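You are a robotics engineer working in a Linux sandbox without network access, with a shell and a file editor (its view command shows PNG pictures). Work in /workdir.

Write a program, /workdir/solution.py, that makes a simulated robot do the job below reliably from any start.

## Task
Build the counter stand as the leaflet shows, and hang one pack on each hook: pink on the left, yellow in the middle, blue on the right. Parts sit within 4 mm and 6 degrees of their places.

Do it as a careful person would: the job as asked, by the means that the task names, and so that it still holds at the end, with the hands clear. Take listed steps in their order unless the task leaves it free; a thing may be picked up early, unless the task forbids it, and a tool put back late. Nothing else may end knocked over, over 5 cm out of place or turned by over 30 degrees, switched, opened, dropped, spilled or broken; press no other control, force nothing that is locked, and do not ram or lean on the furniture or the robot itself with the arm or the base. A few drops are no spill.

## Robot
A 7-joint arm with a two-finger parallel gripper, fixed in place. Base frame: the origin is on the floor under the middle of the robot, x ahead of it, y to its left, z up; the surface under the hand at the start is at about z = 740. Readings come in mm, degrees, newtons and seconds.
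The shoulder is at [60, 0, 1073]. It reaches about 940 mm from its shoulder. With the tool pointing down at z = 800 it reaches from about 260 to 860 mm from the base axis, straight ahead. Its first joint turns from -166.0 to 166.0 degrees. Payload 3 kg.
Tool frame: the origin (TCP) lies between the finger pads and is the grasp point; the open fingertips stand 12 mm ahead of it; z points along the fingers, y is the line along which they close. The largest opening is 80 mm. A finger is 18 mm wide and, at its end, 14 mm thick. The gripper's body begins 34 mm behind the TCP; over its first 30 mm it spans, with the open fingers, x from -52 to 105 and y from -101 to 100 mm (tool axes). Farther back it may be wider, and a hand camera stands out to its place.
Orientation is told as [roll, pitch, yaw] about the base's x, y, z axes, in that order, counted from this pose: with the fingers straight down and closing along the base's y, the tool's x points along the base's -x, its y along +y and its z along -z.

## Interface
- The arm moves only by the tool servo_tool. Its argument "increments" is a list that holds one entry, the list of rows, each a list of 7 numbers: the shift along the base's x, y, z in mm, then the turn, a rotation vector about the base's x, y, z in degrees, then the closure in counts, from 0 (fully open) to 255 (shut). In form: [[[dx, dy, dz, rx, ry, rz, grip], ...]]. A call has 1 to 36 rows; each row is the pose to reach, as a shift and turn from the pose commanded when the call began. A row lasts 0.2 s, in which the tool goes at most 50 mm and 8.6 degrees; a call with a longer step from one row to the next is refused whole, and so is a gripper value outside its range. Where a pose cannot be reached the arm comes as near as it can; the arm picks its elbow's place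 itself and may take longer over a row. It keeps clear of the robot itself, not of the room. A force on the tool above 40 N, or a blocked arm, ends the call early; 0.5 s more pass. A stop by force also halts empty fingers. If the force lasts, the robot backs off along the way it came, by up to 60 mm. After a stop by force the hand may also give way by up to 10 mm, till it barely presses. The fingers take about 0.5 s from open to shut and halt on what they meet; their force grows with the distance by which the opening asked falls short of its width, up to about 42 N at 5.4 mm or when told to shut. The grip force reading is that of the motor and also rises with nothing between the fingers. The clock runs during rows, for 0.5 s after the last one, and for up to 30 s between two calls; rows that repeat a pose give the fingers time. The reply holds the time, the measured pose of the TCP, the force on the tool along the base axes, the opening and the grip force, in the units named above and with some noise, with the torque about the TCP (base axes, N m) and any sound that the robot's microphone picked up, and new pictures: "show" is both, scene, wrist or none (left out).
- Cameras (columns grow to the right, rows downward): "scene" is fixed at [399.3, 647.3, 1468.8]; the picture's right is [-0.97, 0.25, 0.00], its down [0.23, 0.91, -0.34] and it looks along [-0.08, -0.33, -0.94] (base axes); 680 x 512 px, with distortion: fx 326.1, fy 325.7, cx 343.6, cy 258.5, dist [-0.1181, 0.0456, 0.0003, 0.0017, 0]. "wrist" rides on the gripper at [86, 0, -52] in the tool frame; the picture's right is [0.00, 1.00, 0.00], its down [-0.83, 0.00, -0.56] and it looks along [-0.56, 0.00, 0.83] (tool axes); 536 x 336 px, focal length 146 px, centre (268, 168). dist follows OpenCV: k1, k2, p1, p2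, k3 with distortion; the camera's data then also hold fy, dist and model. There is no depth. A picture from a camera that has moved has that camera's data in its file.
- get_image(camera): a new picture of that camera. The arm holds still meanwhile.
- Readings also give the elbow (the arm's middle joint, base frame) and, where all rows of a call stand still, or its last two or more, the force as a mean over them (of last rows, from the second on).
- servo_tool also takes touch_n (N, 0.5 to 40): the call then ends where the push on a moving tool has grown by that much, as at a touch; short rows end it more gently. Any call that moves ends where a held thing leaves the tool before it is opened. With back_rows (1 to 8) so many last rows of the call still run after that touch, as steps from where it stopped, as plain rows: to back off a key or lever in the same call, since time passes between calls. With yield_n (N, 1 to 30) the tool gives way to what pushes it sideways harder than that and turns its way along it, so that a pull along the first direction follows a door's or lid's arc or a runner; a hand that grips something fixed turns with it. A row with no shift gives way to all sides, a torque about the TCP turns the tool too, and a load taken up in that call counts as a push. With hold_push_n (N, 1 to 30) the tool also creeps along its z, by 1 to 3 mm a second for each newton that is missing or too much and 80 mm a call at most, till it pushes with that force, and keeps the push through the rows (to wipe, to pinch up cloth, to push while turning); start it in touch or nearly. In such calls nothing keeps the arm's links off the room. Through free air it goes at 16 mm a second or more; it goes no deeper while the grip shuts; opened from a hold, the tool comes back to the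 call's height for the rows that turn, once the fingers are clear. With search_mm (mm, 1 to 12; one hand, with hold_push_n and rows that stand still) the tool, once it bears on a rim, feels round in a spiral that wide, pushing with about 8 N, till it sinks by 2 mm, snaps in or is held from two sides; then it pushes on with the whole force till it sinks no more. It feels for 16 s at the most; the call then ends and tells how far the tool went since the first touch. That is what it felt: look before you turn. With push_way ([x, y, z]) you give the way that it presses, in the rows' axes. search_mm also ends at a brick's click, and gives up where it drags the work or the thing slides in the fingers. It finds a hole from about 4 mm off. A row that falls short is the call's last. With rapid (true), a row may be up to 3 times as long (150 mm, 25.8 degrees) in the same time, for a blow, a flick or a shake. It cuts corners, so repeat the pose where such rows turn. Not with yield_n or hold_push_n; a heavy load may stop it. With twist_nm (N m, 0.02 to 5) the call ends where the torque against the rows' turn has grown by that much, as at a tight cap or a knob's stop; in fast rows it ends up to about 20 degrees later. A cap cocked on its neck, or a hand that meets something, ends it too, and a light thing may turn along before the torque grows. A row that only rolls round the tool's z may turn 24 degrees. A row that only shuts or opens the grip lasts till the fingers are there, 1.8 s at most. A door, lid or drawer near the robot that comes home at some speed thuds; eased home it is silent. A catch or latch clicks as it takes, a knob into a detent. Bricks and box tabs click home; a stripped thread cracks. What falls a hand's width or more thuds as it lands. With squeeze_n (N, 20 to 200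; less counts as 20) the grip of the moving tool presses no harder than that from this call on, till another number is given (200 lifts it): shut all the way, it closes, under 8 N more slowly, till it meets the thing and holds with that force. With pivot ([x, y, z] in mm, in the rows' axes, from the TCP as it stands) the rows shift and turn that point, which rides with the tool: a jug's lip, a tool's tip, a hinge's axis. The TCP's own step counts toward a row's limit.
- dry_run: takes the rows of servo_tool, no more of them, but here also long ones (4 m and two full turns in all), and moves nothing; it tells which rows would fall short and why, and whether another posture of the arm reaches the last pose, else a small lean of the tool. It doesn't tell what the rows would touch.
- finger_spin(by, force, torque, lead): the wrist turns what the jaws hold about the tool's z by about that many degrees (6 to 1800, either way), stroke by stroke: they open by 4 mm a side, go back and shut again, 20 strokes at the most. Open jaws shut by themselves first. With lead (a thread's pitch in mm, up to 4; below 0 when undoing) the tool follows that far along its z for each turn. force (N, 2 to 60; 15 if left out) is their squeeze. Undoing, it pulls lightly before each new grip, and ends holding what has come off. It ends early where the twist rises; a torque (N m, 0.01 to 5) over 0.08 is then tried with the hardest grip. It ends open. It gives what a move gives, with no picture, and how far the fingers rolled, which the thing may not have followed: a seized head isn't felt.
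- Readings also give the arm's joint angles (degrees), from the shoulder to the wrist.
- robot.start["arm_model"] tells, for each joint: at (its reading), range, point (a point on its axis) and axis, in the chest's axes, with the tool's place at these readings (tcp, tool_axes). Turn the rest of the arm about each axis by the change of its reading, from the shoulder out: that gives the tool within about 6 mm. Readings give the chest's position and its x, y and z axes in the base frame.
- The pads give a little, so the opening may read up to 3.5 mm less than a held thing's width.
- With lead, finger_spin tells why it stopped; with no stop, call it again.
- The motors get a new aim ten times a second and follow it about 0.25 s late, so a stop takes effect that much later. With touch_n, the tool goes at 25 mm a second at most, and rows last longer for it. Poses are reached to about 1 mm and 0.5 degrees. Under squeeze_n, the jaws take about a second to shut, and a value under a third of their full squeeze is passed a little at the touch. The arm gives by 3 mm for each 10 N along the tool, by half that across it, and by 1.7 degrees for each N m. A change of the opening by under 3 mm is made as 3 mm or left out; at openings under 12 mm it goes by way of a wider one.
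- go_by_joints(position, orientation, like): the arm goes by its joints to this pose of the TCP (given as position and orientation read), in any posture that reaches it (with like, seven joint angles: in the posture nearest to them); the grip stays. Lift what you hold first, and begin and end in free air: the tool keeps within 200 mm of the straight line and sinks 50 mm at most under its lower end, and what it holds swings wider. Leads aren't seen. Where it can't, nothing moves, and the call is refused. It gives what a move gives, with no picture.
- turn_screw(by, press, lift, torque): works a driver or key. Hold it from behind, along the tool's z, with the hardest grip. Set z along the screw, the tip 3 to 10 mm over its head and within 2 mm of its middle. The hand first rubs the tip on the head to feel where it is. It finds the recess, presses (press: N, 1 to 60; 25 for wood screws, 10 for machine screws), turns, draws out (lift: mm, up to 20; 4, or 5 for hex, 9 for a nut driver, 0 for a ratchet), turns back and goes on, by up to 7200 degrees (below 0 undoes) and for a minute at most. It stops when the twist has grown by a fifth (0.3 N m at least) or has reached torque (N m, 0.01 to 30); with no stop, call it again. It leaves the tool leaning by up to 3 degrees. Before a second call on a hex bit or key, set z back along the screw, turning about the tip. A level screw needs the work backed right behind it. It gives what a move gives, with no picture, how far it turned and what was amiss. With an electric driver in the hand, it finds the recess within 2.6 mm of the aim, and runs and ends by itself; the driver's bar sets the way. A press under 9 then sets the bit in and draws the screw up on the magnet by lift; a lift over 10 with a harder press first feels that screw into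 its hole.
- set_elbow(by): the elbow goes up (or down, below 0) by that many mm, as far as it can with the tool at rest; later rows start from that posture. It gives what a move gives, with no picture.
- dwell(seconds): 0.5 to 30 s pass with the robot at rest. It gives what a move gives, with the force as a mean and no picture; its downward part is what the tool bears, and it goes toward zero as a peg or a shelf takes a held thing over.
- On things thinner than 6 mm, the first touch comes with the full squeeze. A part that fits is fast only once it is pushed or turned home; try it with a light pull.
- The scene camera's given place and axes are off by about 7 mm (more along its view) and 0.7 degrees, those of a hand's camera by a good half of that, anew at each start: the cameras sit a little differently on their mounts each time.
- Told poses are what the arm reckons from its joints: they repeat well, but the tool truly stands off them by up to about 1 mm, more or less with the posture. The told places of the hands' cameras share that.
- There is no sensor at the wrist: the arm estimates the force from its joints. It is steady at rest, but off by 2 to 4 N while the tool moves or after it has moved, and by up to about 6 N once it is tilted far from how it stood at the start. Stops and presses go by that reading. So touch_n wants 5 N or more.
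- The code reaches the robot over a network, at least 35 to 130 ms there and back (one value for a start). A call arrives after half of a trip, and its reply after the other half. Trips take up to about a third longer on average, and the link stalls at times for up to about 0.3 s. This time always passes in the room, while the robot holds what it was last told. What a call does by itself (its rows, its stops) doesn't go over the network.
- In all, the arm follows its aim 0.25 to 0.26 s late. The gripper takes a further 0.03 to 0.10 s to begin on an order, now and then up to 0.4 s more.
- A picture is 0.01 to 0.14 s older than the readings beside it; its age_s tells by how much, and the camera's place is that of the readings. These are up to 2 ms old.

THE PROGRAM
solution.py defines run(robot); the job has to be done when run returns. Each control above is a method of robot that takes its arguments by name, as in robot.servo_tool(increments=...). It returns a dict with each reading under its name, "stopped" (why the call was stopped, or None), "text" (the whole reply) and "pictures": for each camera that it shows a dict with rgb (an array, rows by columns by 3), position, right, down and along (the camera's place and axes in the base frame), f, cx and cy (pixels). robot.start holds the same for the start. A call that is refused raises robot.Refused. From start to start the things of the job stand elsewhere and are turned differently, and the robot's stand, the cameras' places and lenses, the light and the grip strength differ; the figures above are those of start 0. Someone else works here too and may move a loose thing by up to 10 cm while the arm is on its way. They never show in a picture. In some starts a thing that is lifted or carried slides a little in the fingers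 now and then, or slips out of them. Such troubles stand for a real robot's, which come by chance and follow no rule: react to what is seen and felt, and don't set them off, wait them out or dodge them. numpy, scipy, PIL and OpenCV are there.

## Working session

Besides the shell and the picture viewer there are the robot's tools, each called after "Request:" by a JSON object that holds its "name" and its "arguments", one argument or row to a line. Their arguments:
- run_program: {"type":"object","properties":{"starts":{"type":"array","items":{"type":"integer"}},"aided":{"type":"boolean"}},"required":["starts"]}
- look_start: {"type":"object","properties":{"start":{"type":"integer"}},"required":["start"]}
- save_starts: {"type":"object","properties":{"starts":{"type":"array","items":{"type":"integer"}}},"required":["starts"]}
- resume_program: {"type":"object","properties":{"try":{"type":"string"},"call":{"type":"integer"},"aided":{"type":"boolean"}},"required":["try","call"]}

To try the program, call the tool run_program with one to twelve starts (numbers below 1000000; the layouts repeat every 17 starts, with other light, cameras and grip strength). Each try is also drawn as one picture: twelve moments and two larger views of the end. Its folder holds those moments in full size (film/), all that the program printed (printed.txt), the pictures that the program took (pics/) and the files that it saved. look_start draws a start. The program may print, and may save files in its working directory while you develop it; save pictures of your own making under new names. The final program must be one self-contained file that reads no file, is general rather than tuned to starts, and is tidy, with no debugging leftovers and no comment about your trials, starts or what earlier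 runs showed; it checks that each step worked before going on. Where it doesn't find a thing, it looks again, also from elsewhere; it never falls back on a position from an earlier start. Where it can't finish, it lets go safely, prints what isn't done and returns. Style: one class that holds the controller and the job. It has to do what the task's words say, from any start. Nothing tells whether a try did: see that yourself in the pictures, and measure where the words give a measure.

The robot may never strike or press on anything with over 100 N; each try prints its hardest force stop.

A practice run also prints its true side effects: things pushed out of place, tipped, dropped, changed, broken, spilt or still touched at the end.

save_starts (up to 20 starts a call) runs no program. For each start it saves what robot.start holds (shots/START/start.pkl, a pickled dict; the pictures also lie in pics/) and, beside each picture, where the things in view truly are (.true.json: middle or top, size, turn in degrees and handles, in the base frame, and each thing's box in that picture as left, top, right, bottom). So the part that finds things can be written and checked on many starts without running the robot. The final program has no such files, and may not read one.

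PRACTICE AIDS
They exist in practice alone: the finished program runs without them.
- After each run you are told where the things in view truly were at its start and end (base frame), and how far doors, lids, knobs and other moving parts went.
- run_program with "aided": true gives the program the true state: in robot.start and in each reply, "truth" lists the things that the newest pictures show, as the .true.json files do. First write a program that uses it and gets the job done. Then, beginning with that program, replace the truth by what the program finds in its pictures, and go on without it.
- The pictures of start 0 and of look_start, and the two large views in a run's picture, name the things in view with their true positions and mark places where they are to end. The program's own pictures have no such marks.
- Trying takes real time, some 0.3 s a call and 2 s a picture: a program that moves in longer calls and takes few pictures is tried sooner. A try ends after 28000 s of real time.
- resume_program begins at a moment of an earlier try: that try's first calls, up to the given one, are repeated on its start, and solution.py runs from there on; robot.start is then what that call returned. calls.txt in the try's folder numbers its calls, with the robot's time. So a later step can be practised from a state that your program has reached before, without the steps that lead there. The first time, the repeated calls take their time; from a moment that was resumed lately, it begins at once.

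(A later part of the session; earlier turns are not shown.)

Request:
{"name": "look_start", "arguments": {
  "start": 14
}}

```text
clock: 0.0
position: [487.6, -170.7, 1119.5]
orientation: [0.0, 0.0, 0.0]
ft_force: [0.0, 0.0, 0.0]
ft_torque: [0.0, 0.0, 0.0]
opening: 79.9
finger_force: 0.1
joint angles: [-5.2, -17.6, -15.0, 129.8, -4.9, 67.4, -17.7]
elbow: [38.0, -20.0, 1398.2]
chest position: [0.2, -0.1, 1073.0]
chest axes: [[1.0, -0.0002, 0.0], [0.0002, 1.0, 0.0], [0.0, 0.0, 1.0]]
pictures: runs/002_start14/pics/000_scene.png, runs/002_start14/pics/000_wrist.png
```

Request:
{"name": "look_start", "arguments": {
  "start": 4
}}

```text
clock: 0.0
position: [523.3, -121.4, 1080.7]
orientation: [0.0, 0.0, 0.0]
ft_force: [0.0, 0.0, 0.0]
ft_torque: [0.0, 0.0, 0.0]
opening: 80.0
finger_force: 0.1
joint angles: [8.4, -13.1, -21.9, 130.6, -5.5, 61.7, -10.3]
elbow: [66.9, -29.9, 1398.1]
chest position: [-0.0, -0.0, 1073.0]
chest axes: [[1.0, 0.0, 0.0], [0.0, 1.0, 0.0], [0.0, 0.0, 1.0]]
pictures: runs/003_start4/pics/000_scene.png, runs/003_start4/pics/000_wrist.png
```

View /workdir/runs/003_start4/pics/000_scene.png

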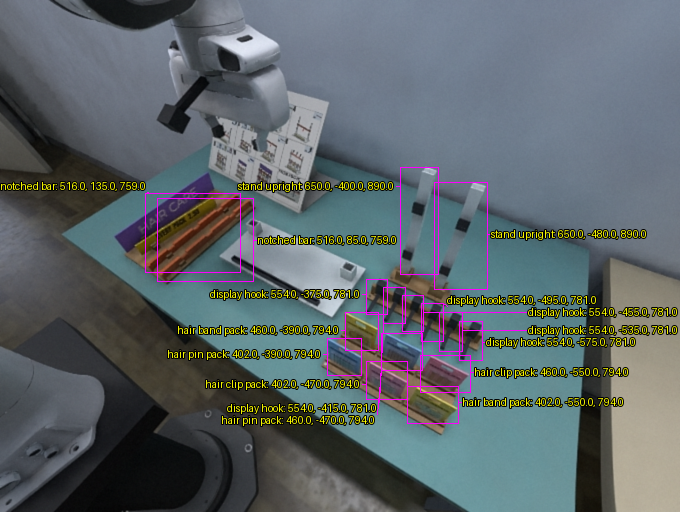

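```bash
cd /workdir; python3 -c "
import pickle,cv2,numpy as np
s=pickle.load(open(f'shots/2/start.pkl','rb'))
cv2.imwrite('v/a.png',cv2.resize(s['pictures']['scene']['rgb'][80:440,60:500,::-1],None,fx=4,fy=4,interpolation=cv2.INTER_CUBIC))
s=pickle.load(open(f'shots/4/start.pkl','rb'))
cv2.imwrite('v/b.png',cv2.resize(s['pictures']['scene']['rgb'][140:450,90:520,::-1],None,fx=4,fy=4,interpolation=cv2.INTER_CUBIC))
"
```

```text
(no output)
```

View /workdir/v/b.png

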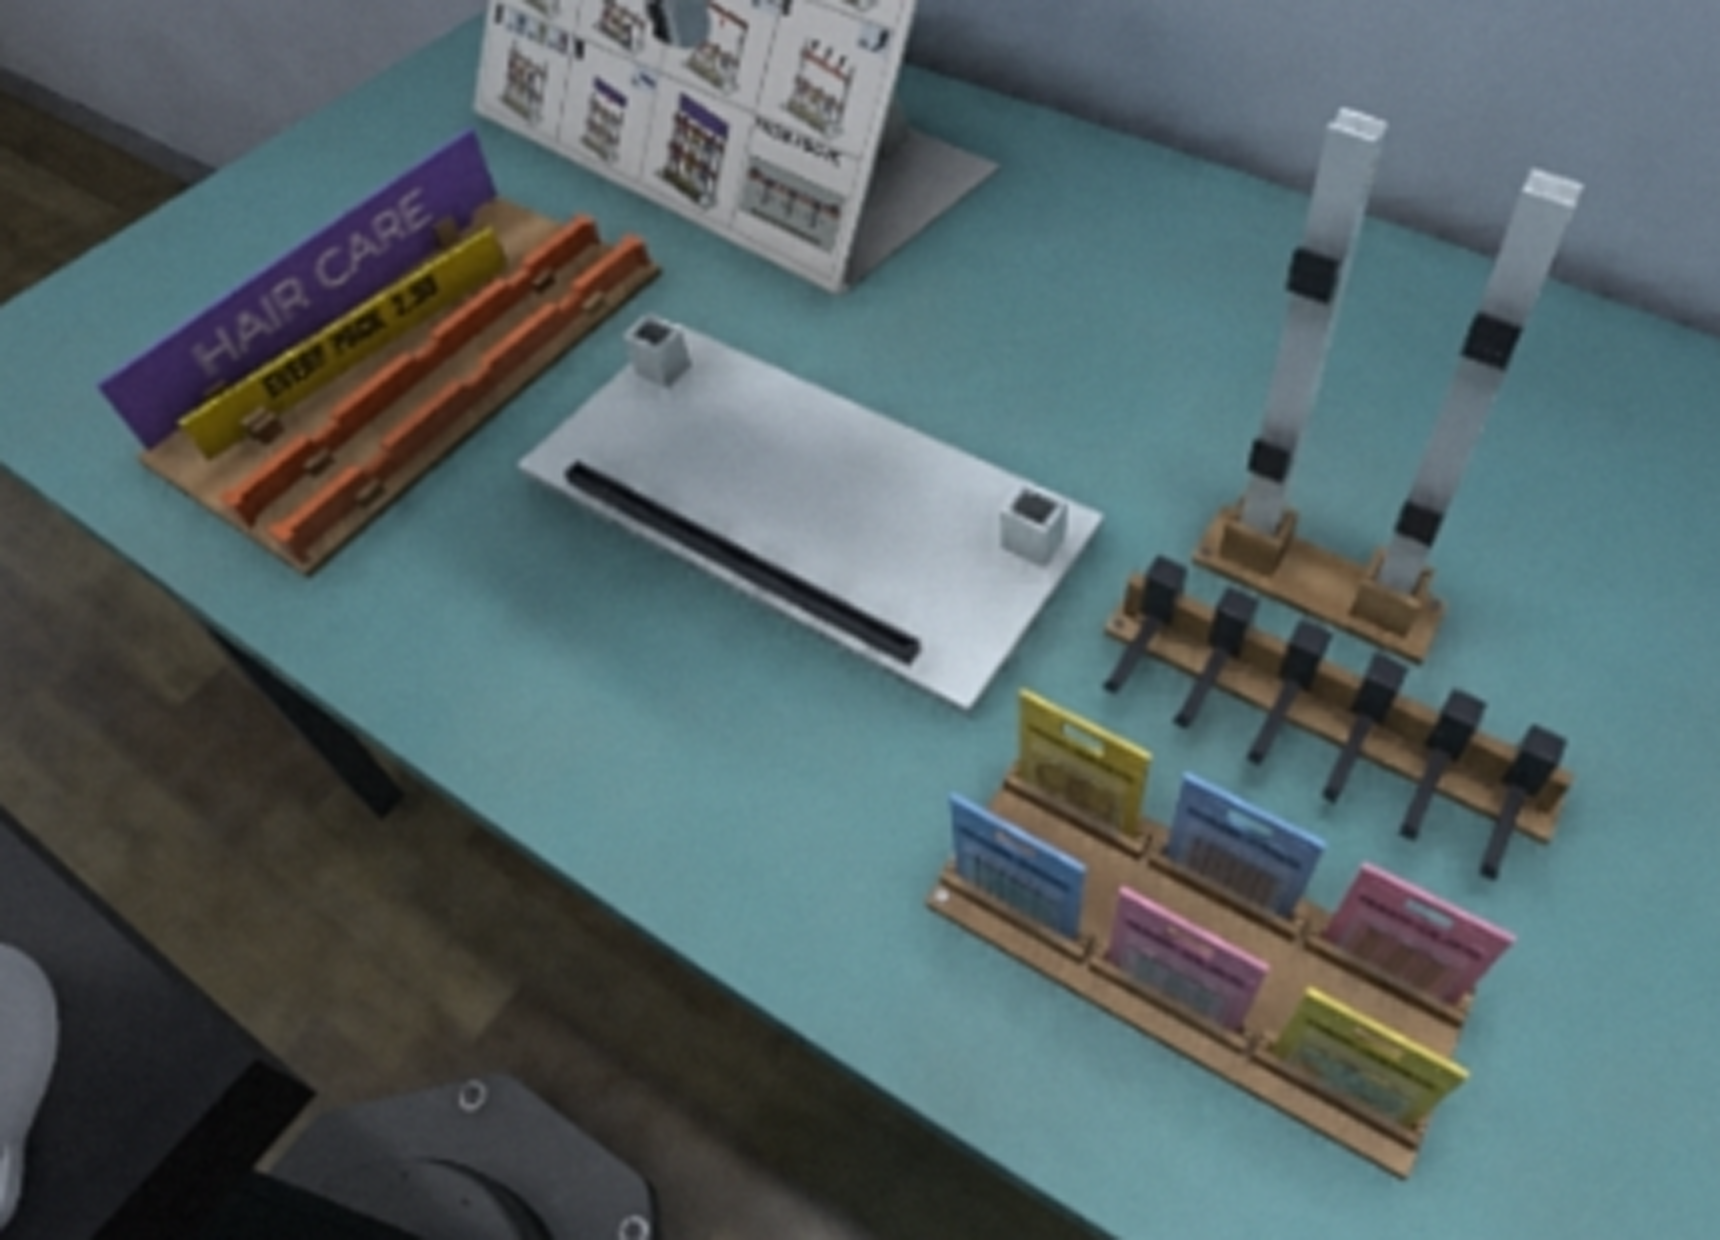

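```bash
mkdir -p /workdir/dev; cd /workdir/dev; cat > lib.py <<'EOF'
import pickle, json, cv2, numpy as np
def load_start(i): return pickle.load(open(f'/workdir/shots/{i}/start.pkl','rb'))
def load_pic(path):
    c=json.load(open(path.replace('.png','.json')))
    c={k:(np.array(v,float) if isinstance(v,list) else v) for k,v in c.items()}
    c['rgb']=cv2.imread(path)[:,:,::-1].copy()
    return c
def K(c): return np.array([[c['f'],0,c['cx']],[0,c.get('fy',c['f']),c['cy']],[0,0,1.]])
def Rc(c): return np.array([c['right'],c['down'],c['along']],float)
def proj(c,P):
    P=np.asarray(P,float); q=(P-c['position'])@Rc(c).T
    x=q[...,0]/q[...,2]; y=q[...,1]/q[...,2]
    if 'dist' in c:
        k1,k2,p1,p2,k3=c['dist']; r2=x*x+y*y; g=1+k1*r2+k2*r2*r2+k3*r2**3
        x,y=x*g+2*p1*x*y+p2*(r2+2*x*x), y*g+p1*(r2+2*y*y)+2*p2*x*y
    return np.stack([c['f']*x+c['cx'],c.get('fy',c['f'])*y+c['cy']],-1)
def ray(c,uv):
    uv=np.asarray(uv,float).reshape(-1,1,2)
    n=cv2.undistortPoints(uv,K(c),np.array(c.get('dist',np.zeros(5)),float)).reshape(-1,2)
    d=np.c_[n,np.ones(len(n))]@Rc(c)
    return d/np.linalg.norm(d,axis=1,keepdims=True)
def onz(c,uv,z):
    d=ray(c,uv); return c['position']+d*((z-c['position'][2])/d[:,2])[:,None]
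def onplane(c,uv,axis,v):
    d=ray(c,uv); return c['position']+d*((v-c['position'][axis])/d[:,axis])[:,None]
def tri(obs):
    A=np.zeros((3,3));b=np.zeros(3)
    for c,uv in obs:
        d=ray(c,uv)[0];M=np.eye(3)-np.outer(d,d);A+=M;b+=M@c['position']
    return np.linalg.solve(A,b)
def ortho(c,o,ex,ey,w,h,s=1.0,interp=cv2.INTER_CUBIC):
    u,v=np.meshgrid(np.arange(int(w*s))/s,np.arange(int(h*s))/s)
    P=np.asarray(o,float)+u[...,None]*np.asarray(ex,float)+v[...,None]*np.asarray(ey,float)
    uv=proj(c,P).astype(np.float32)
    return cv2.remap(c['rgb'],uv[...,0],uv[...,1],interp)
def save(name,im): cv2.imwrite('/workdir/v/'+name+'.png',np.ascontiguousarray(im[:,:,::-1]))
def big(im,k): return cv2.resize(im,None,fx=k,fy=k,interpolation=cv2.INTER_CUBIC)
def grid(ims,n):
    ims=list(ims)
    while len(ims)%n: ims.append(np.zeros_like(ims[0]))
    return np.vstack([np.hstack(ims[i:i+n]) for i in range(0,len(ims),n)])
EOF
python3 -c "
from lib import *
c=load_start(4)['pictures']['scene']
def p(u,v): return (90+u/4,140+v/4)
np.set_printoptions(precision=1,suppress=True)
print('base',onz(c,[p(519,464),p(970,706),p(1102,516)],750))
print('socket',onz(c,[p(652,332),p(1035,505)],785))
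print('leaflet',onz(c,[p(475,110),p(838,290),p(998,166)],740))
print('tray',onz(c,[p(140,460),p(308,572),p(662,270)],745))
print('table',onz(c,[(63,234),(588,250)],740))
c=load_start(3)['pictures']['scene']
"

```

```text
base [[ 486.7   23.1  750. ]
 [ 489.8 -310.   750. ]
 [ 638.3 -308.1  750. ]]
socket [[ 596.9   -0.   785. ]
 [ 600.1 -284.1  785. ]]
leaflet [[764.4 380.5 740. ]
 [731.4 -43.6 740. ]
 [920.  -62.2 740. ]]
tray [[356.8 254.4 745. ]
 [359.6  76.4 745. ]
 [679.4  77.8 745. ]]
table [[ 306.8  504.6  740. ]
 [1014.  -790.9  740. ]]
```

```bash
cd /workdir/dev; cat > ex_base.py <<'EOF'
import numpy as np, pickle
from scipy.spatial.transform import Rotation as Rot
R0=np.diag([-1.,1.,-1.])
def rpy(r,p,y): return Rot.from_euler('xyz',[r,p,y],degrees=True).as_matrix()@R0
class Arm:
    def __init__(s,robot):
        s.r=robot; s.last=robot.start; s.p=np.array(robot.start['position'],float); s.R=rpy(*robot.start['orientation']); s.g=0; s.n=0
    def sync(s):
        s.p=np.array(s.last['position'],float); s.R=rpy(*s.last['orientation'])
    def move(s,p=None,R=None,g=None,step=45,hold=1,show=None,verbose=False,**kw):
        p=s.p if p is None else np.array(p,float); R=s.R if R is None else R
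        if g is not None: s.g=g
        d=p-s.p; w=Rot.from_matrix(R@s.R.T).as_rotvec(degrees=True)
        n=int(max(1,np.ceil(np.linalg.norm(d)/step),np.ceil(np.linalg.norm(w)/8)))
        rows=[[*(d*k/n),*(w*k/n),s.g] for k in range(1,n+1)]
        rows+= [rows[-1]]*hold
        if show: kw['show']=show
        o=s.r.servo_tool(increments=[[[float(x) for x in r] for r in rows]],**kw)
        s.last=o; s.p=p; s.R=R
        err=np.array(o['position'])-p
        print('move',np.round(p,1),'err',np.round(err,1),o['orientation'],'F',o['ft_force'],'open',o['opening'],o['stopped'],o['joint angles'])
        if verbose: print(o['text'])
        if o['stopped'] or np.linalg.norm(err)>3: s.sync()
        return o
EOF
cat > ex1.py <<'EOF'
def run(robot):
    a=Arm(robot)
    R=rpy(0,-35,0)
    a.move([560,170,1050],R,verbose=True)
    a.move([640,170,950],R,show='both',verbose=True)
    for z in (990,910,830):
        for y in (320,220,120,20):
            x=700+(z-830)*0.36
            a.move([x,y,z],R,show='wrist')
    a.move([600,20,1000],R)
    R=rpy(0,0,0)
    a.move([560,-140,950],R,show='wrist')
    a.move([560,-0,830],R,show='wrist')
    a.move([480,-40,810],R,show='wrist')
    a.move([480,120,860],R,show='wrist')
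    a.move([480,120,950],R)
    a.move([420,-470,950],R,show='wrist')
    a.move([420,-470,880],R,show='wrist')
    a.move([520,-470,850],R,show='wrist')
    a.move([520,-440,950],R,show='wrist')
    a.move([600,-440,1080],R,show='wrist')
EOF
cat ex_base.py ex1.py > ../solution.py
```

```text
(no output)
```

Request:
{"name": "run_program", "arguments": {
  "starts": [4],
  "aided": true
}}

```text
start 4: the program ran to its end; ended at 42 s after 25 calls; force stops 0; side effects: none; picture: runs/004_start4/film.png
truly, at the start (base frame, mm): stand upright middle [650.0, -400.0, 890.0], turned -90.0 degrees; stand upright middle [650.0, -480.0, 890.0], turned -90.0 degrees; notched bar middle [516.0, 85.0, 759.0], turned 0.0 degrees; display hook middle [554.0, -375.0, 781.0], turned -90.0 degrees; hair clip pack middle [402.0, -470.0, 794.0], turned -90.0 degrees; display hook middle [554.0, -415.0, 781.0], turned -90.0 degrees; hair band pack middle [402.0, -550.0, 794.0], turned -90.0 degrees; display hook middle [554.0, -455.0, 781.0], turned -90.0 degrees; hair pin pack middle [402.0, -390.0, 794.0], turned -90.0 degrees; notched bar middle [516.0, 135.0, 759.0], turned 0.0 degrees; display hook middle [554.0, -495.0, 781.0], turned -90.0 degrees; hair clip pack middle [460.0, -550.0, 794.0], turned -90.0 degrees; display hook middle [554.0, -535.0, 781.0], turned -90.0 degrees; hair band pack middle [460.0, -390.0, 794.0], turned -90.0 degrees; display hook middle [554.0, -575.0, 781.0], turned -90.0 degrees; hair pin pack middle [460.0, -470.0, 794.0], turned -90.0 degrees
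truly, at the end (base frame, mm): stand upright middle [650.0, -400.0, 890.0], turned -90.0 degrees; stand upright middle [650.0, -480.0, 890.0], turned -90.0 degrees; notched bar middle [516.0, 85.0, 759.0], turned 0.0 degrees; display hook middle [554.0, -375.0, 781.0], turned -90.0 degrees; hair clip pack middle [402.0, -470.0, 794.0], turned -90.0 degrees; display hook middle [554.0, -415.0, 781.0], turned -90.0 degrees; hair band pack middle [402.0, -550.0, 794.0], turned -90.0 degrees; display hook middle [554.0, -455.0, 781.0], turned -90.0 degrees; hair pin pack middle [402.0, -390.0, 794.0], turned -90.0 degrees; notched bar middle [516.0, 135.0, 759.0], turned 0.0 degrees; display hook middle [554.0, -495.0, 781.0], turned -90.0 degrees; hair clip pack middle [460.0, -550.0, 794.0], turned -90.0 degrees; display hook middle [554.0, -535.0, 781.0], turned -90.0 degrees; hair band pack middle [460.0, -390.0, 794.0], turned -90.0 degrees; display hook middle [554.0, -575.0, 781.0], turned -90.0 degrees; hair pin pack middle [460.0, -470.0, 794.0], turned -90.0 degrees
.5  0.5] [0.2, -34.9, -0.2] F [0.6, 1.8, -0.8] open 80.0 None [6.1, 31.1, 9.6, 108.6, -63.8, 13.6, 72.3]
move [728.8 120.  910. ] err [-0.3  0.4  0.3] [0.2, -34.9, -0.2] F [-0.1, 2.6, 0.5] open 80.0 None [-2.1, 28.3, 7.3, 114.3, -63.5, 5.8, 65.2]
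move [728.8  20.  910. ] err [-0.1 -0.4  0.7] [0.2, -34.9, -0.2] F [-2.1, 0.6, -1.1] open 80.0 None [-15.1, 27.9, 10.5, 117.4, -58.2, 0.8, 50.9]
move [700. 320. 830.] err [-0.4  0.6  0.2] [0.1, -34.9, -0.2] F [0.9, 0.3, 0.7] open 80.0 None [21.9, 41.7, 2.6, 100.7, -72.3, 15.5, 90.7]
move [700. 220. 830.] err [-0.5 -0.6  0.1] [0.2, -34.8, -0.2] F [0.1, 1.1, -0.7] open 80.0 None [18.2, 37.6, -4.7, 107.8, -81.7, 5.8, 95.4]
move [700. 120. 830.] err [-0.1 -0.3  0.4] [0.1, -34.9, -0.2] F [1.3, 0.7, -1.6] open 80.0 None [13.4, 36.7, -11.2, 108.6, -98.2, -3.0, 105.8]
move [700.  20. 830.] err [0.4 0.  0. ] [0.1, -34.9, -0.2] F [0.9, 0.8, -0.2] open 80.0 None [-12.6, 36.6, 6.4, 108.6, -111.0, -1.2, 102.8]
move [ 600.   20. 1000.] err [-0.5  0.1  0. ] [0.2, -34.8, -0.2] F [-0.2, 0.1, -0.9] open 80.0 None [-24.5, -3.2, 26.6, 148.9, -1.1, -0.9, 3.8]
move [ 560. -140.  950.] err [-0.3 -0.5  0.4] [0.0, 0.2, -0.3] F [-0.8, 0.8, -0.6] open 80.0 None [-27.3, 4.9, 11.7, 132.0, -1.5, 43.4, -14.3]
move [560.   0. 830.] err [-0.6  0.1 -0.3] [-0.1, 0.1, -0.3] F [-0.7, 0.2, -2.3] open 80.0 None [-18.9, 18.5, 17.4, 137.0, -12.7, 26.0, 9.4]
move [480. -40. 810.] err [0.1 0.1 0.8] [0.0, 0.1, -0.3] F [-0.6, 1.5, -1.4] open 80.0 None [-23.7, 13.0, 15.8, 151.2, -12.4, 16.6, 3.8]
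move [480. 120. 860.] err [-0.3 -0.1  0.4] [-0.1, 0.0, 0.0] F [-0.9, 1.1, -1.0] open 80.0 None [-10.6, 5.8, 25.5, 149.6, -6.1, 25.3, 20.4]
move [480. 120. 950.] err [0.3 0.4 0. ] [-0.1, 0.0, 0.0] F [0.0, 1.1, -0.8] open 80.0 None [-10.0, -8.8, 26.4, 147.6, 5.9, 40.4, 11.6]
move [ 420. -470.  950.] err [-0.1 -0.4  0. ] [0.0, 0.1, 0.0] F [-0.1, 1.7, -1.6] open 80.0 None [-43.5, 15.9, -9.4, 116.6, 3.4, 47.8, -54.9]
move [ 420. -470.  880.] err [-0.3 -0.1  0.1] [-0.1, 0.1, 0.0] F [-1.2, 2.1, -1.4] open 80.0 None [-44.0, 22.8, -8.7, 118.3, 5.2, 39.2, -56.1]
move [ 520. -470.  850.] err [-0.2  0.1  0.5] [-0.1, 0.1, 0.0] F [-1.0, 1.4, -0.2] open 80.0 None [-39.5, 35.2, -6.6, 102.4, 5.5, 42.7, -49.0]
move [ 520. -440.  950.] err [-0.2  0.3  0.1] [-0.1, 0.0, 0.0] F [0.5, 1.4, 0.2] open 80.0 None [-36.9, 22.7, -7.4, 106.3, 3.5, 51.2, -46.0]
move [ 600. -440. 1080.] err [0.7 0.1 0.6] [-0.1, 0.1, 0.0] F [0.6, 0.5, -1.8] open 80.0 None [-34.1, 27.2, -6.5, 79.3, 3.0, 73.7, -40.8]
```

```bash
cd /workdir/runs/004_start4; ls . pics; head -c 2500 printed.txt; head -5 calls.txt; cat pics/003_wrist.true.json | head -c 1000
```

```text
.:
calls.txt
film
film.png
pics
printed.txt
solution.py

pics:
000_scene.json
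000_scene.png
000_wrist.json
000_wrist.png
002_scene.json
002_scene.png
002_wrist.json
002_wrist.png
003_wrist.json
003_wrist.png
004_wrist.json
004_wrist.png
005_wrist.json
005_wrist.png
006_wrist.json
006_wrist.png
008_wrist.json
008_wrist.png
009_wrist.json
009_wrist.png
010_wrist.json
010_wrist.png
012_wrist.json
012_wrist.png
013_wrist.json
013_wrist.png
014_wrist.json
014_wrist.png
016_wrist.json
016_wrist.png
017_wrist.json
017_wrist.png
020_wrist.json
020_wrist.png
021_wrist.json
021_wrist.png
022_wrist.json
022_wrist.png
023_wrist.json
023_wrist.png
026_wrist.json
026_wrist.png
027_wrist.json
027_wrist.png
029_wrist.json
029_wrist.png
030_wrist.json
030_wrist.png
031_wrist.json
031_wrist.png
move [ 560.  170. 1050.] err [-0.5  0.   0.7] [0.1, -34.7, 0.0] F [-0.3, 0.2, -2.0] open 80.0 None [3.9, -11.8, 13.2, 146.4, -31.7, 13.8, 46.4]
clock: 2.2
position: [559.5, 170.0, 1050.7]
orientation: [0.1, -34.7, 0.0]
ft_force: [-0.3, 0.2, -2.0]
ft_torque: [-0.15, -0.28, -0.1]
opening: 80.0
finger_force: 0.0
joint angles: [3.9, -11.8, 13.2, 146.4, -31.7, 13.8, 46.4]
elbow: [72.8, 20.0, 1398.9]
joints allow a turn about the tool's z of: [140.0, -270.0]
chest position: [-0.0, -0.0, 1073.0]
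chest axes: [[1.0, 0.0001, 0.0], [-0.0001, 1.0, 0.0], [0.0, 0.0, 1.0]]
move [640. 170. 950.] err [-0.3  0.4 -0.6] [0.1, -34.8, -0.2] F [-0.8, 1.9, -0.6] open 80.0 None [-1.3, 13.6, 12.6, 128.9, -70.1, 9.2, 77.3]
clock: 3.5
position: [639.7, 170.4, 949.4]
orientation: [0.1, -34.8, -0.2]
ft_force: [-0.8, 1.9, -0.6]
ft_torque: [-0.29, -0.15, -0.13]
opening: 80.0
finger_force: 0.0
joint angles: [-1.3, 13.6, 12.6, 128.9, -70.1, 9.2, 77.3]
elbow: [212.9, 15.1, 1360.9]
joints allow a turn about the tool's z of: [40.0, -290.0]
chest position: [0.1, -0.0, 1073.0]
chest axes: [[1.0, 0.0, 0.0], [0.0, 1.0, 0.0], [0.0, 0.0, 1.0]]
move [757.6 320.  990. ] err [ 0.2 -0.4  0.1] [0.1, -34.8, -0.1] F [0.7, 0.1, -1.0] open 80.0 None [7.8, 33.8, 20.5, 93.9, -52.0, 30.2, 62.6]
move [757.6 220.  990. ] err [0.3 0.3 0.6] [0.2, -34.9, -0.2] F [-0.5, 1.3, -1.2] open 80.0 None [-1.3, 27.5, 19.5, 104.4, -49.8, 21.8, 56.1]
move [757.6 120.  990. ] err [-0.3 -0.7  0.1] [0.2, -34.9, -0.2] F [-0.5, 0.9, -1.5] open 80.0 None [-11.6, 24.0, 20.1, 111.4, -45.0, 14.9, 45.2]
move [757.6  20.  990. ] err [-0.2 -0.1  0.4] [0.2, -34.9, -0.2] F [-0.6, 1.2, -0.9] open 80.0 None [-26.0, 23.5, 26.0, 114.7, -39.1, 11.3, 31.3]
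move [728.8 320.  910. ] err [-0.3  0.2  0.7] [0.1, -34.9, -0.2] F [-0.7, 0.7, -0.9] open 80.0 None [14.7, 36.3, 11.3, 99.4, -60.3, 21.9, 74.7]
move [728.8 220.  910. ] err [-0.5 -0.5  0.5] [0.2, -34.9, -0.2] F [0.6, 1.8, -0.8] open 80.0 None [6.1, 31.1, 9.6, 108.6, -63.8, 13.6, 72.3]
move [728.8 120.  910. ] err [-0.3  0.4  0.3] [0.2, -34.9, -0.2] F [-0.1, 2.6, 0.5] open 80.0 None [-2.1, 28.3, 7.3, 114.3, -63.5, 5.8, 65.2]
move [728.8  20.  910. ] err [-0.1 -0.4  0.7] [0.2, -34.9, -0.2] F [-2.1, 0.6, -1.1] open 80.0 None [-15.1, 27.9, 10.5, 117.4, -58.2, 0.8, 50.9]
move [700. 320. 830.] err [-0.4  0.6  0.2] [0.1, -34.9, -0.2] F [0.9, 0.3, 0.7] open 80.0 None [21.9, 41.7, 2.6, 100.7, -72.3, 15.5, 90.7]
move [700. 220. 830.] err [-0.5 -0.6  0.1] [0.2, -34.8, -0.2] F [0.1, 1.1, -0.7] open 80.0 No1 2.2 s servo_tool
2 3.5 s servo_tool
3 5.3 s servo_tool
4 6.7 s servo_tool
5 8.1 s servo_toolcat: pics/003_wrist.true.json: No such file or directory
```

```bash
cd /workdir/dev; python3 -c "
from lib import *
import glob
fs=sorted(glob.glob('../runs/004_start4/pics/*wrist.png'))
ims=[load_pic(f)['rgb'] for f in fs]
print([f[-13:-10] for f in fs])
save('a',grid(ims[2:14],4))
save('b',grid(ims[14:],3))
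"
```

```text
['000', '002', '003', '004', '005', '006', '008', '009', '010', '012', '013', '014', '016', '017', '020', '021', '022', '023', '026', '027', '029', '030', '031']
```

View /workdir/v/a.png

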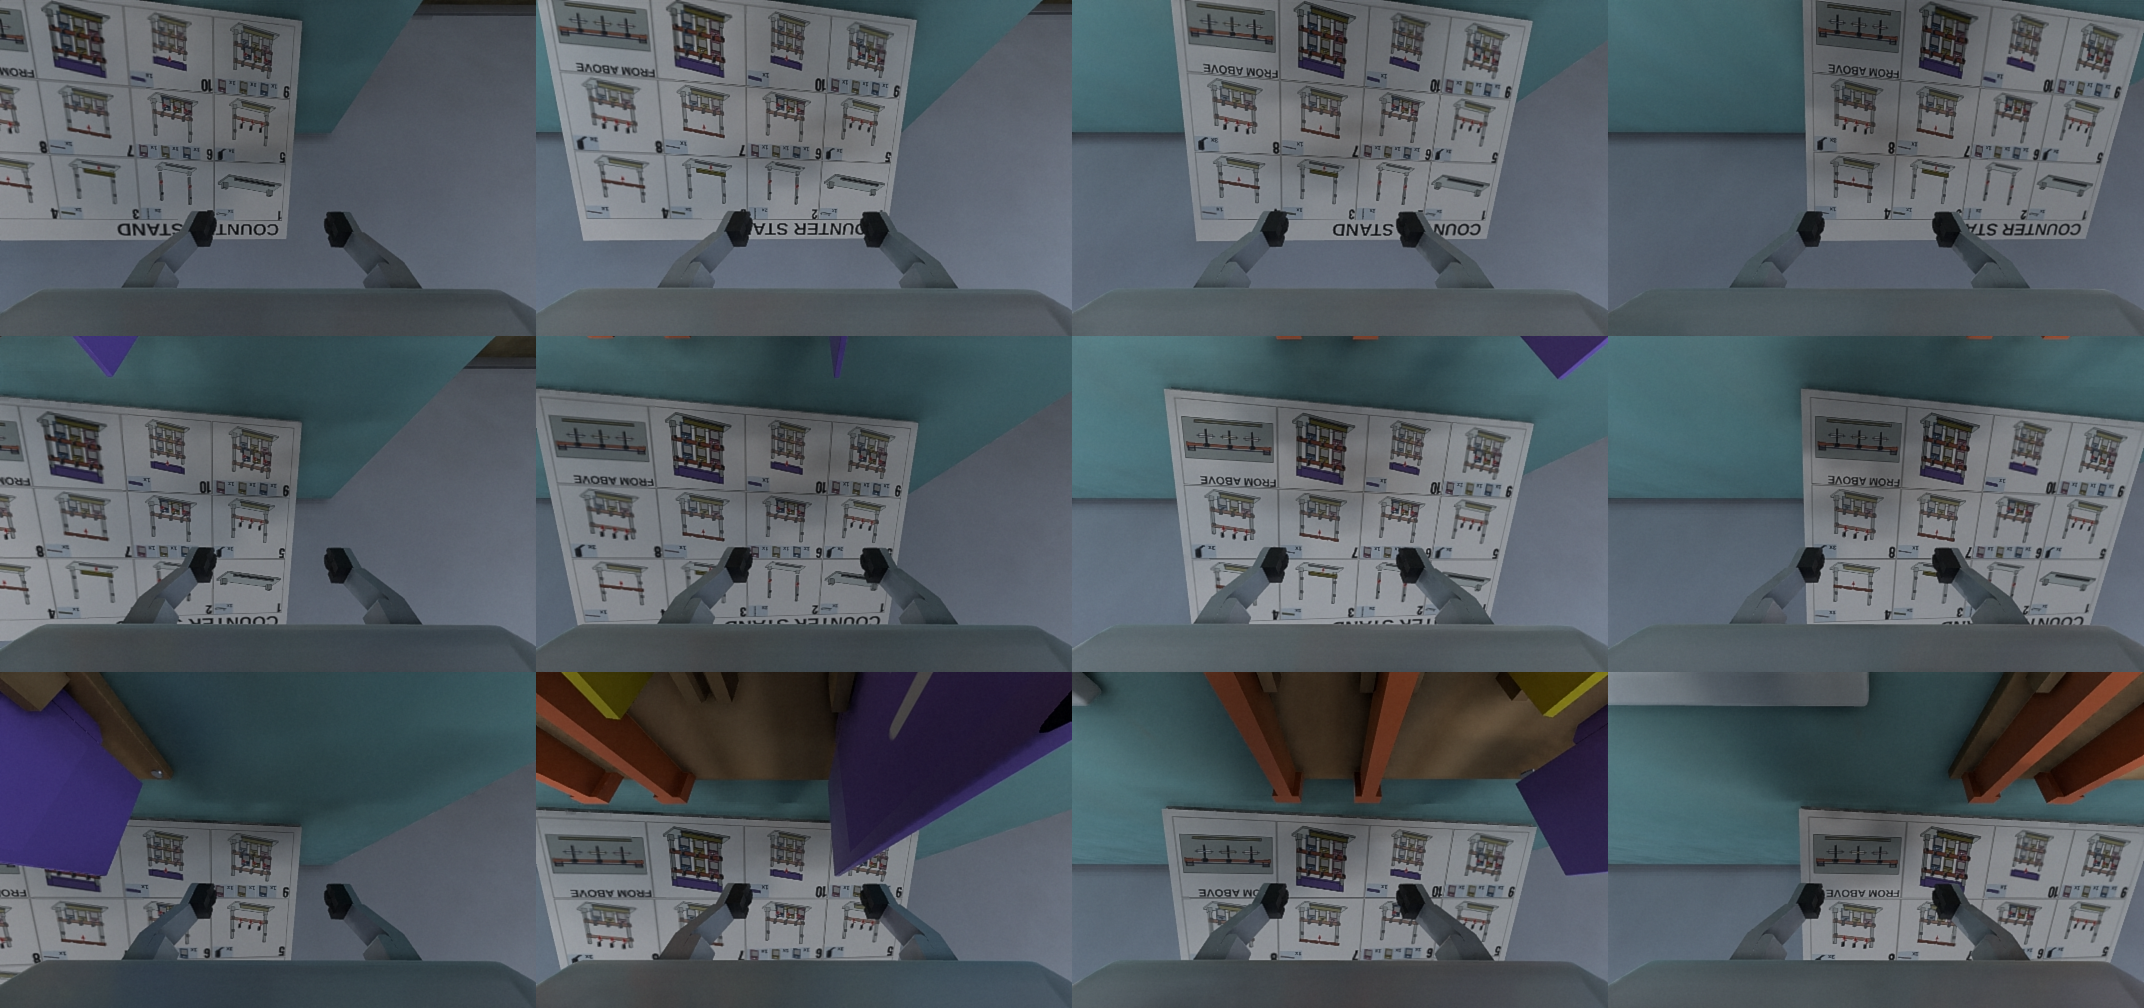

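View /workdir/v/b.png

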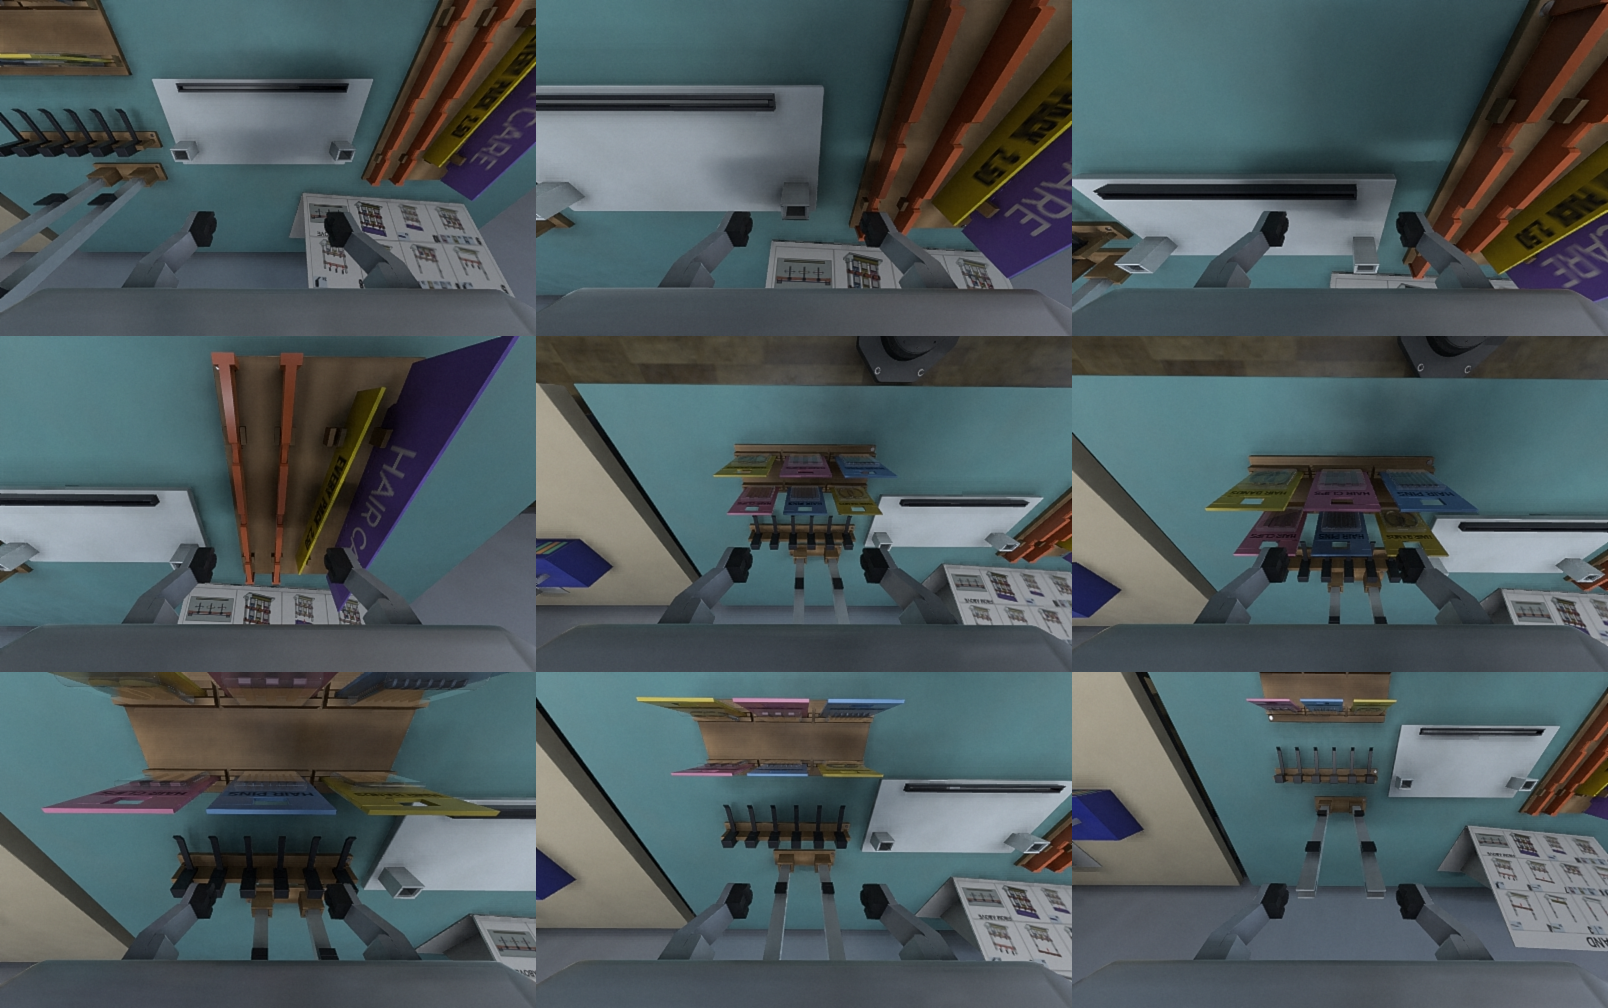

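```bash
cd /workdir/dev; python3 -c "
from lib import *
np.set_printoptions(precision=1,suppress=True)
P=lambda n:load_pic(f'../runs/004_start4/pics/{n:03d}_wrist.png')
a,b,c,d=P(4),P(5),P(9),P(10)
TR=tri([(a,(583-536,241)),(b,(1197-1072,241))]); TL=tri([(a,(886-536,238)),(b,(1487-1072,238))])
BL=tri([(a,(916-536,20)),(b,(1532-1072,20)),(c,(917-536,422-336))]); BR=tri([(c,(537-536,389-336)),(d,(1165-1072,389-336))])
print(TL,TR,BL,BR)
ex=(TR-TL)/np.linalg.norm(TR-TL); ey=(BL-TL)/np.linalg.norm(BL-TL)
print(ex*100,ey*100)
im=ortho(b,TL,ex,ey,np.linalg.norm(TR-TL),np.linalg.norm(BL-TL),4)
save('a',np.clip(im*1.8,0,255).astype(np.uint8))
"
```

```text
[ 907.   347.1 1002.6] [ 866.7  -64.6 1002.7] [763.5 363.  740.5] [730.3 -67.2 730.4]
[ -9.8 -99.5   0. ] [-48.    5.3 -87.6]
```

View /workdir/v/a.png

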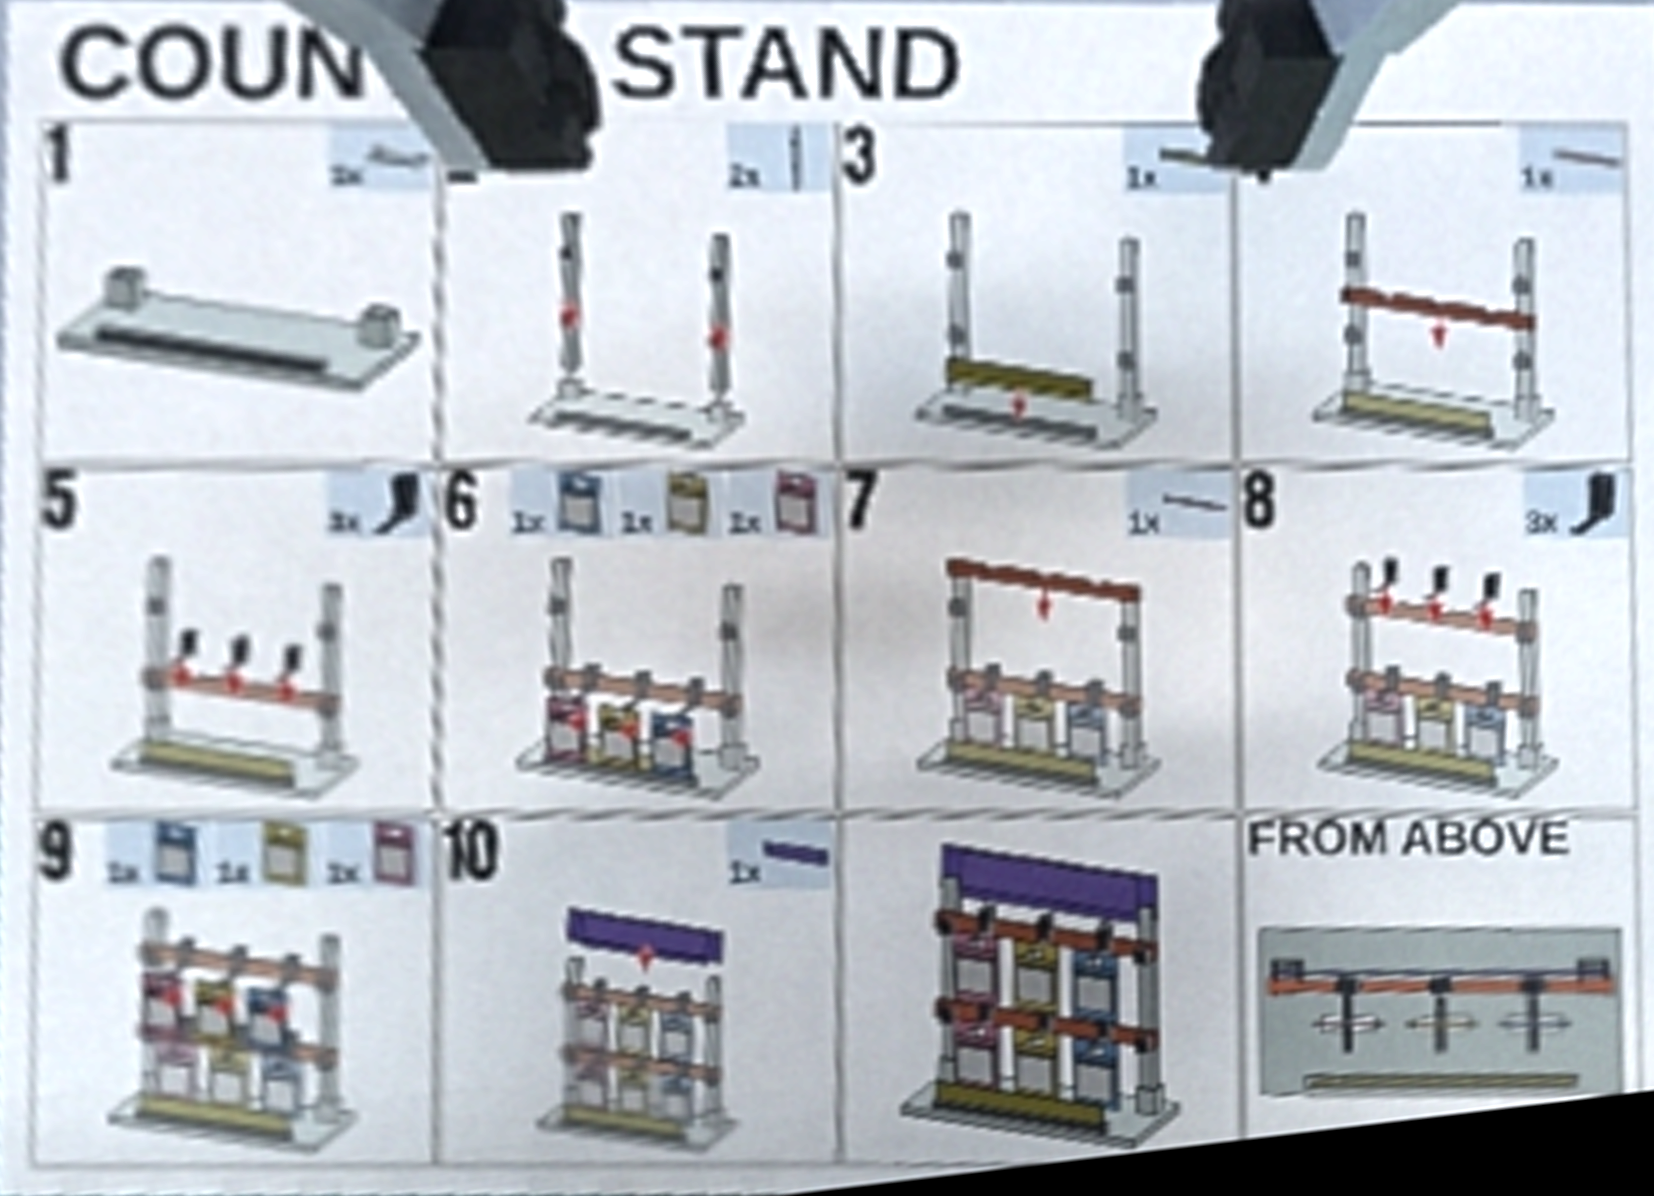

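```bash
cd /workdir/dev; cat >> ex_base.py <<'EOF'
    def cam(s,C,pitch=0,yaw=0,**kw):
        R=rpy(0,pitch,yaw)
        return s.shot(np.array(C,float)-R@np.array([86.,0,-52]),R,**kw)
    def shot(s,p=None,R=None,name=None,show='wrist',**kw):
        o=s.move(p,R,show=show,hold=2,**kw)
        s.n+=1
        pickle.dump({k:o[k] for k in o},open(f'shot{s.n:03d}.pkl','wb'))
        return o
EOF
cat > ex1.py <<'EOF'
def run(robot):
    a=Arm(robot)
    # leaflet
    a.move([600,50,1050],rpy(0,-27,0))
    a.cam([665,0,850],-27,-5)
    a.cam([675,100,850],-27,-5)
    a.cam([720,200,925],-27,-5)
    a.cam([755,100,1005],-27,-5)
    a.move([600,50,1000],rpy(0,0,0))
    # base views
    a.cam([480,-140,1000],0,0)
    a.cam([560,-140,950],30,0)
    a.cam([560,-20,870],30,0)
    a.cam([530,0,850],0,0)
    a.cam([500,-40,840],30,0)
    a.cam([440,-40,830],0,0)
    a.cam([500,-140,950],0,60)
    a.cam([540,-200,930],0,90)
    a.cam([560,-80,840],0,90)
    # tray from side
    a.cam([516,20,830],-10,90)
    a.cam([400,30,830],-10,90)
    a.cam([400,30,930],0,90)
    a.cam([516,100,930],0,90)
    a.cam([516,130,1000],30,90)
    a.cam([380,110,900],30,0)
    a.cam([516,-140,1000],0,0)
    a.cam([470,-100,930],0,-60)
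    a.cam([480,-170,930],0,-90)
    # hooks from side
    a.cam([510,-300,840],0,-80)
    a.cam([500,-250,1000],0,-45)
    a.cam([500,-470,950],20,0)
    a.cam([520,-470,900],20,0)
    a.cam([300,-470,950],0,0)
    a.cam([290,-470,870],-25,0)
    a.cam([290,-470,1000],0,0)
    a.cam([500,-440,1150],0,0)
    a.cam([600,-400,1110],0,0)
    a.cam([640,-400,1090],0,0)
    a.cam([650,-320,1120],0,-70)
    a.cam([500,-400,1120],0,0)
    a.cam([530,-400,1040],-30,0)
    a.cam([520,-400,950],-40,0)
    a.cam([500,-300,1000],-20,-30)
    a.cam([600,-240,1000],-30,-75)
    a.cam([620,-260,880],-30,-80)
EOF
cat ex_base.py ex1.py > ../solution.py
```

```text
(no output)
```

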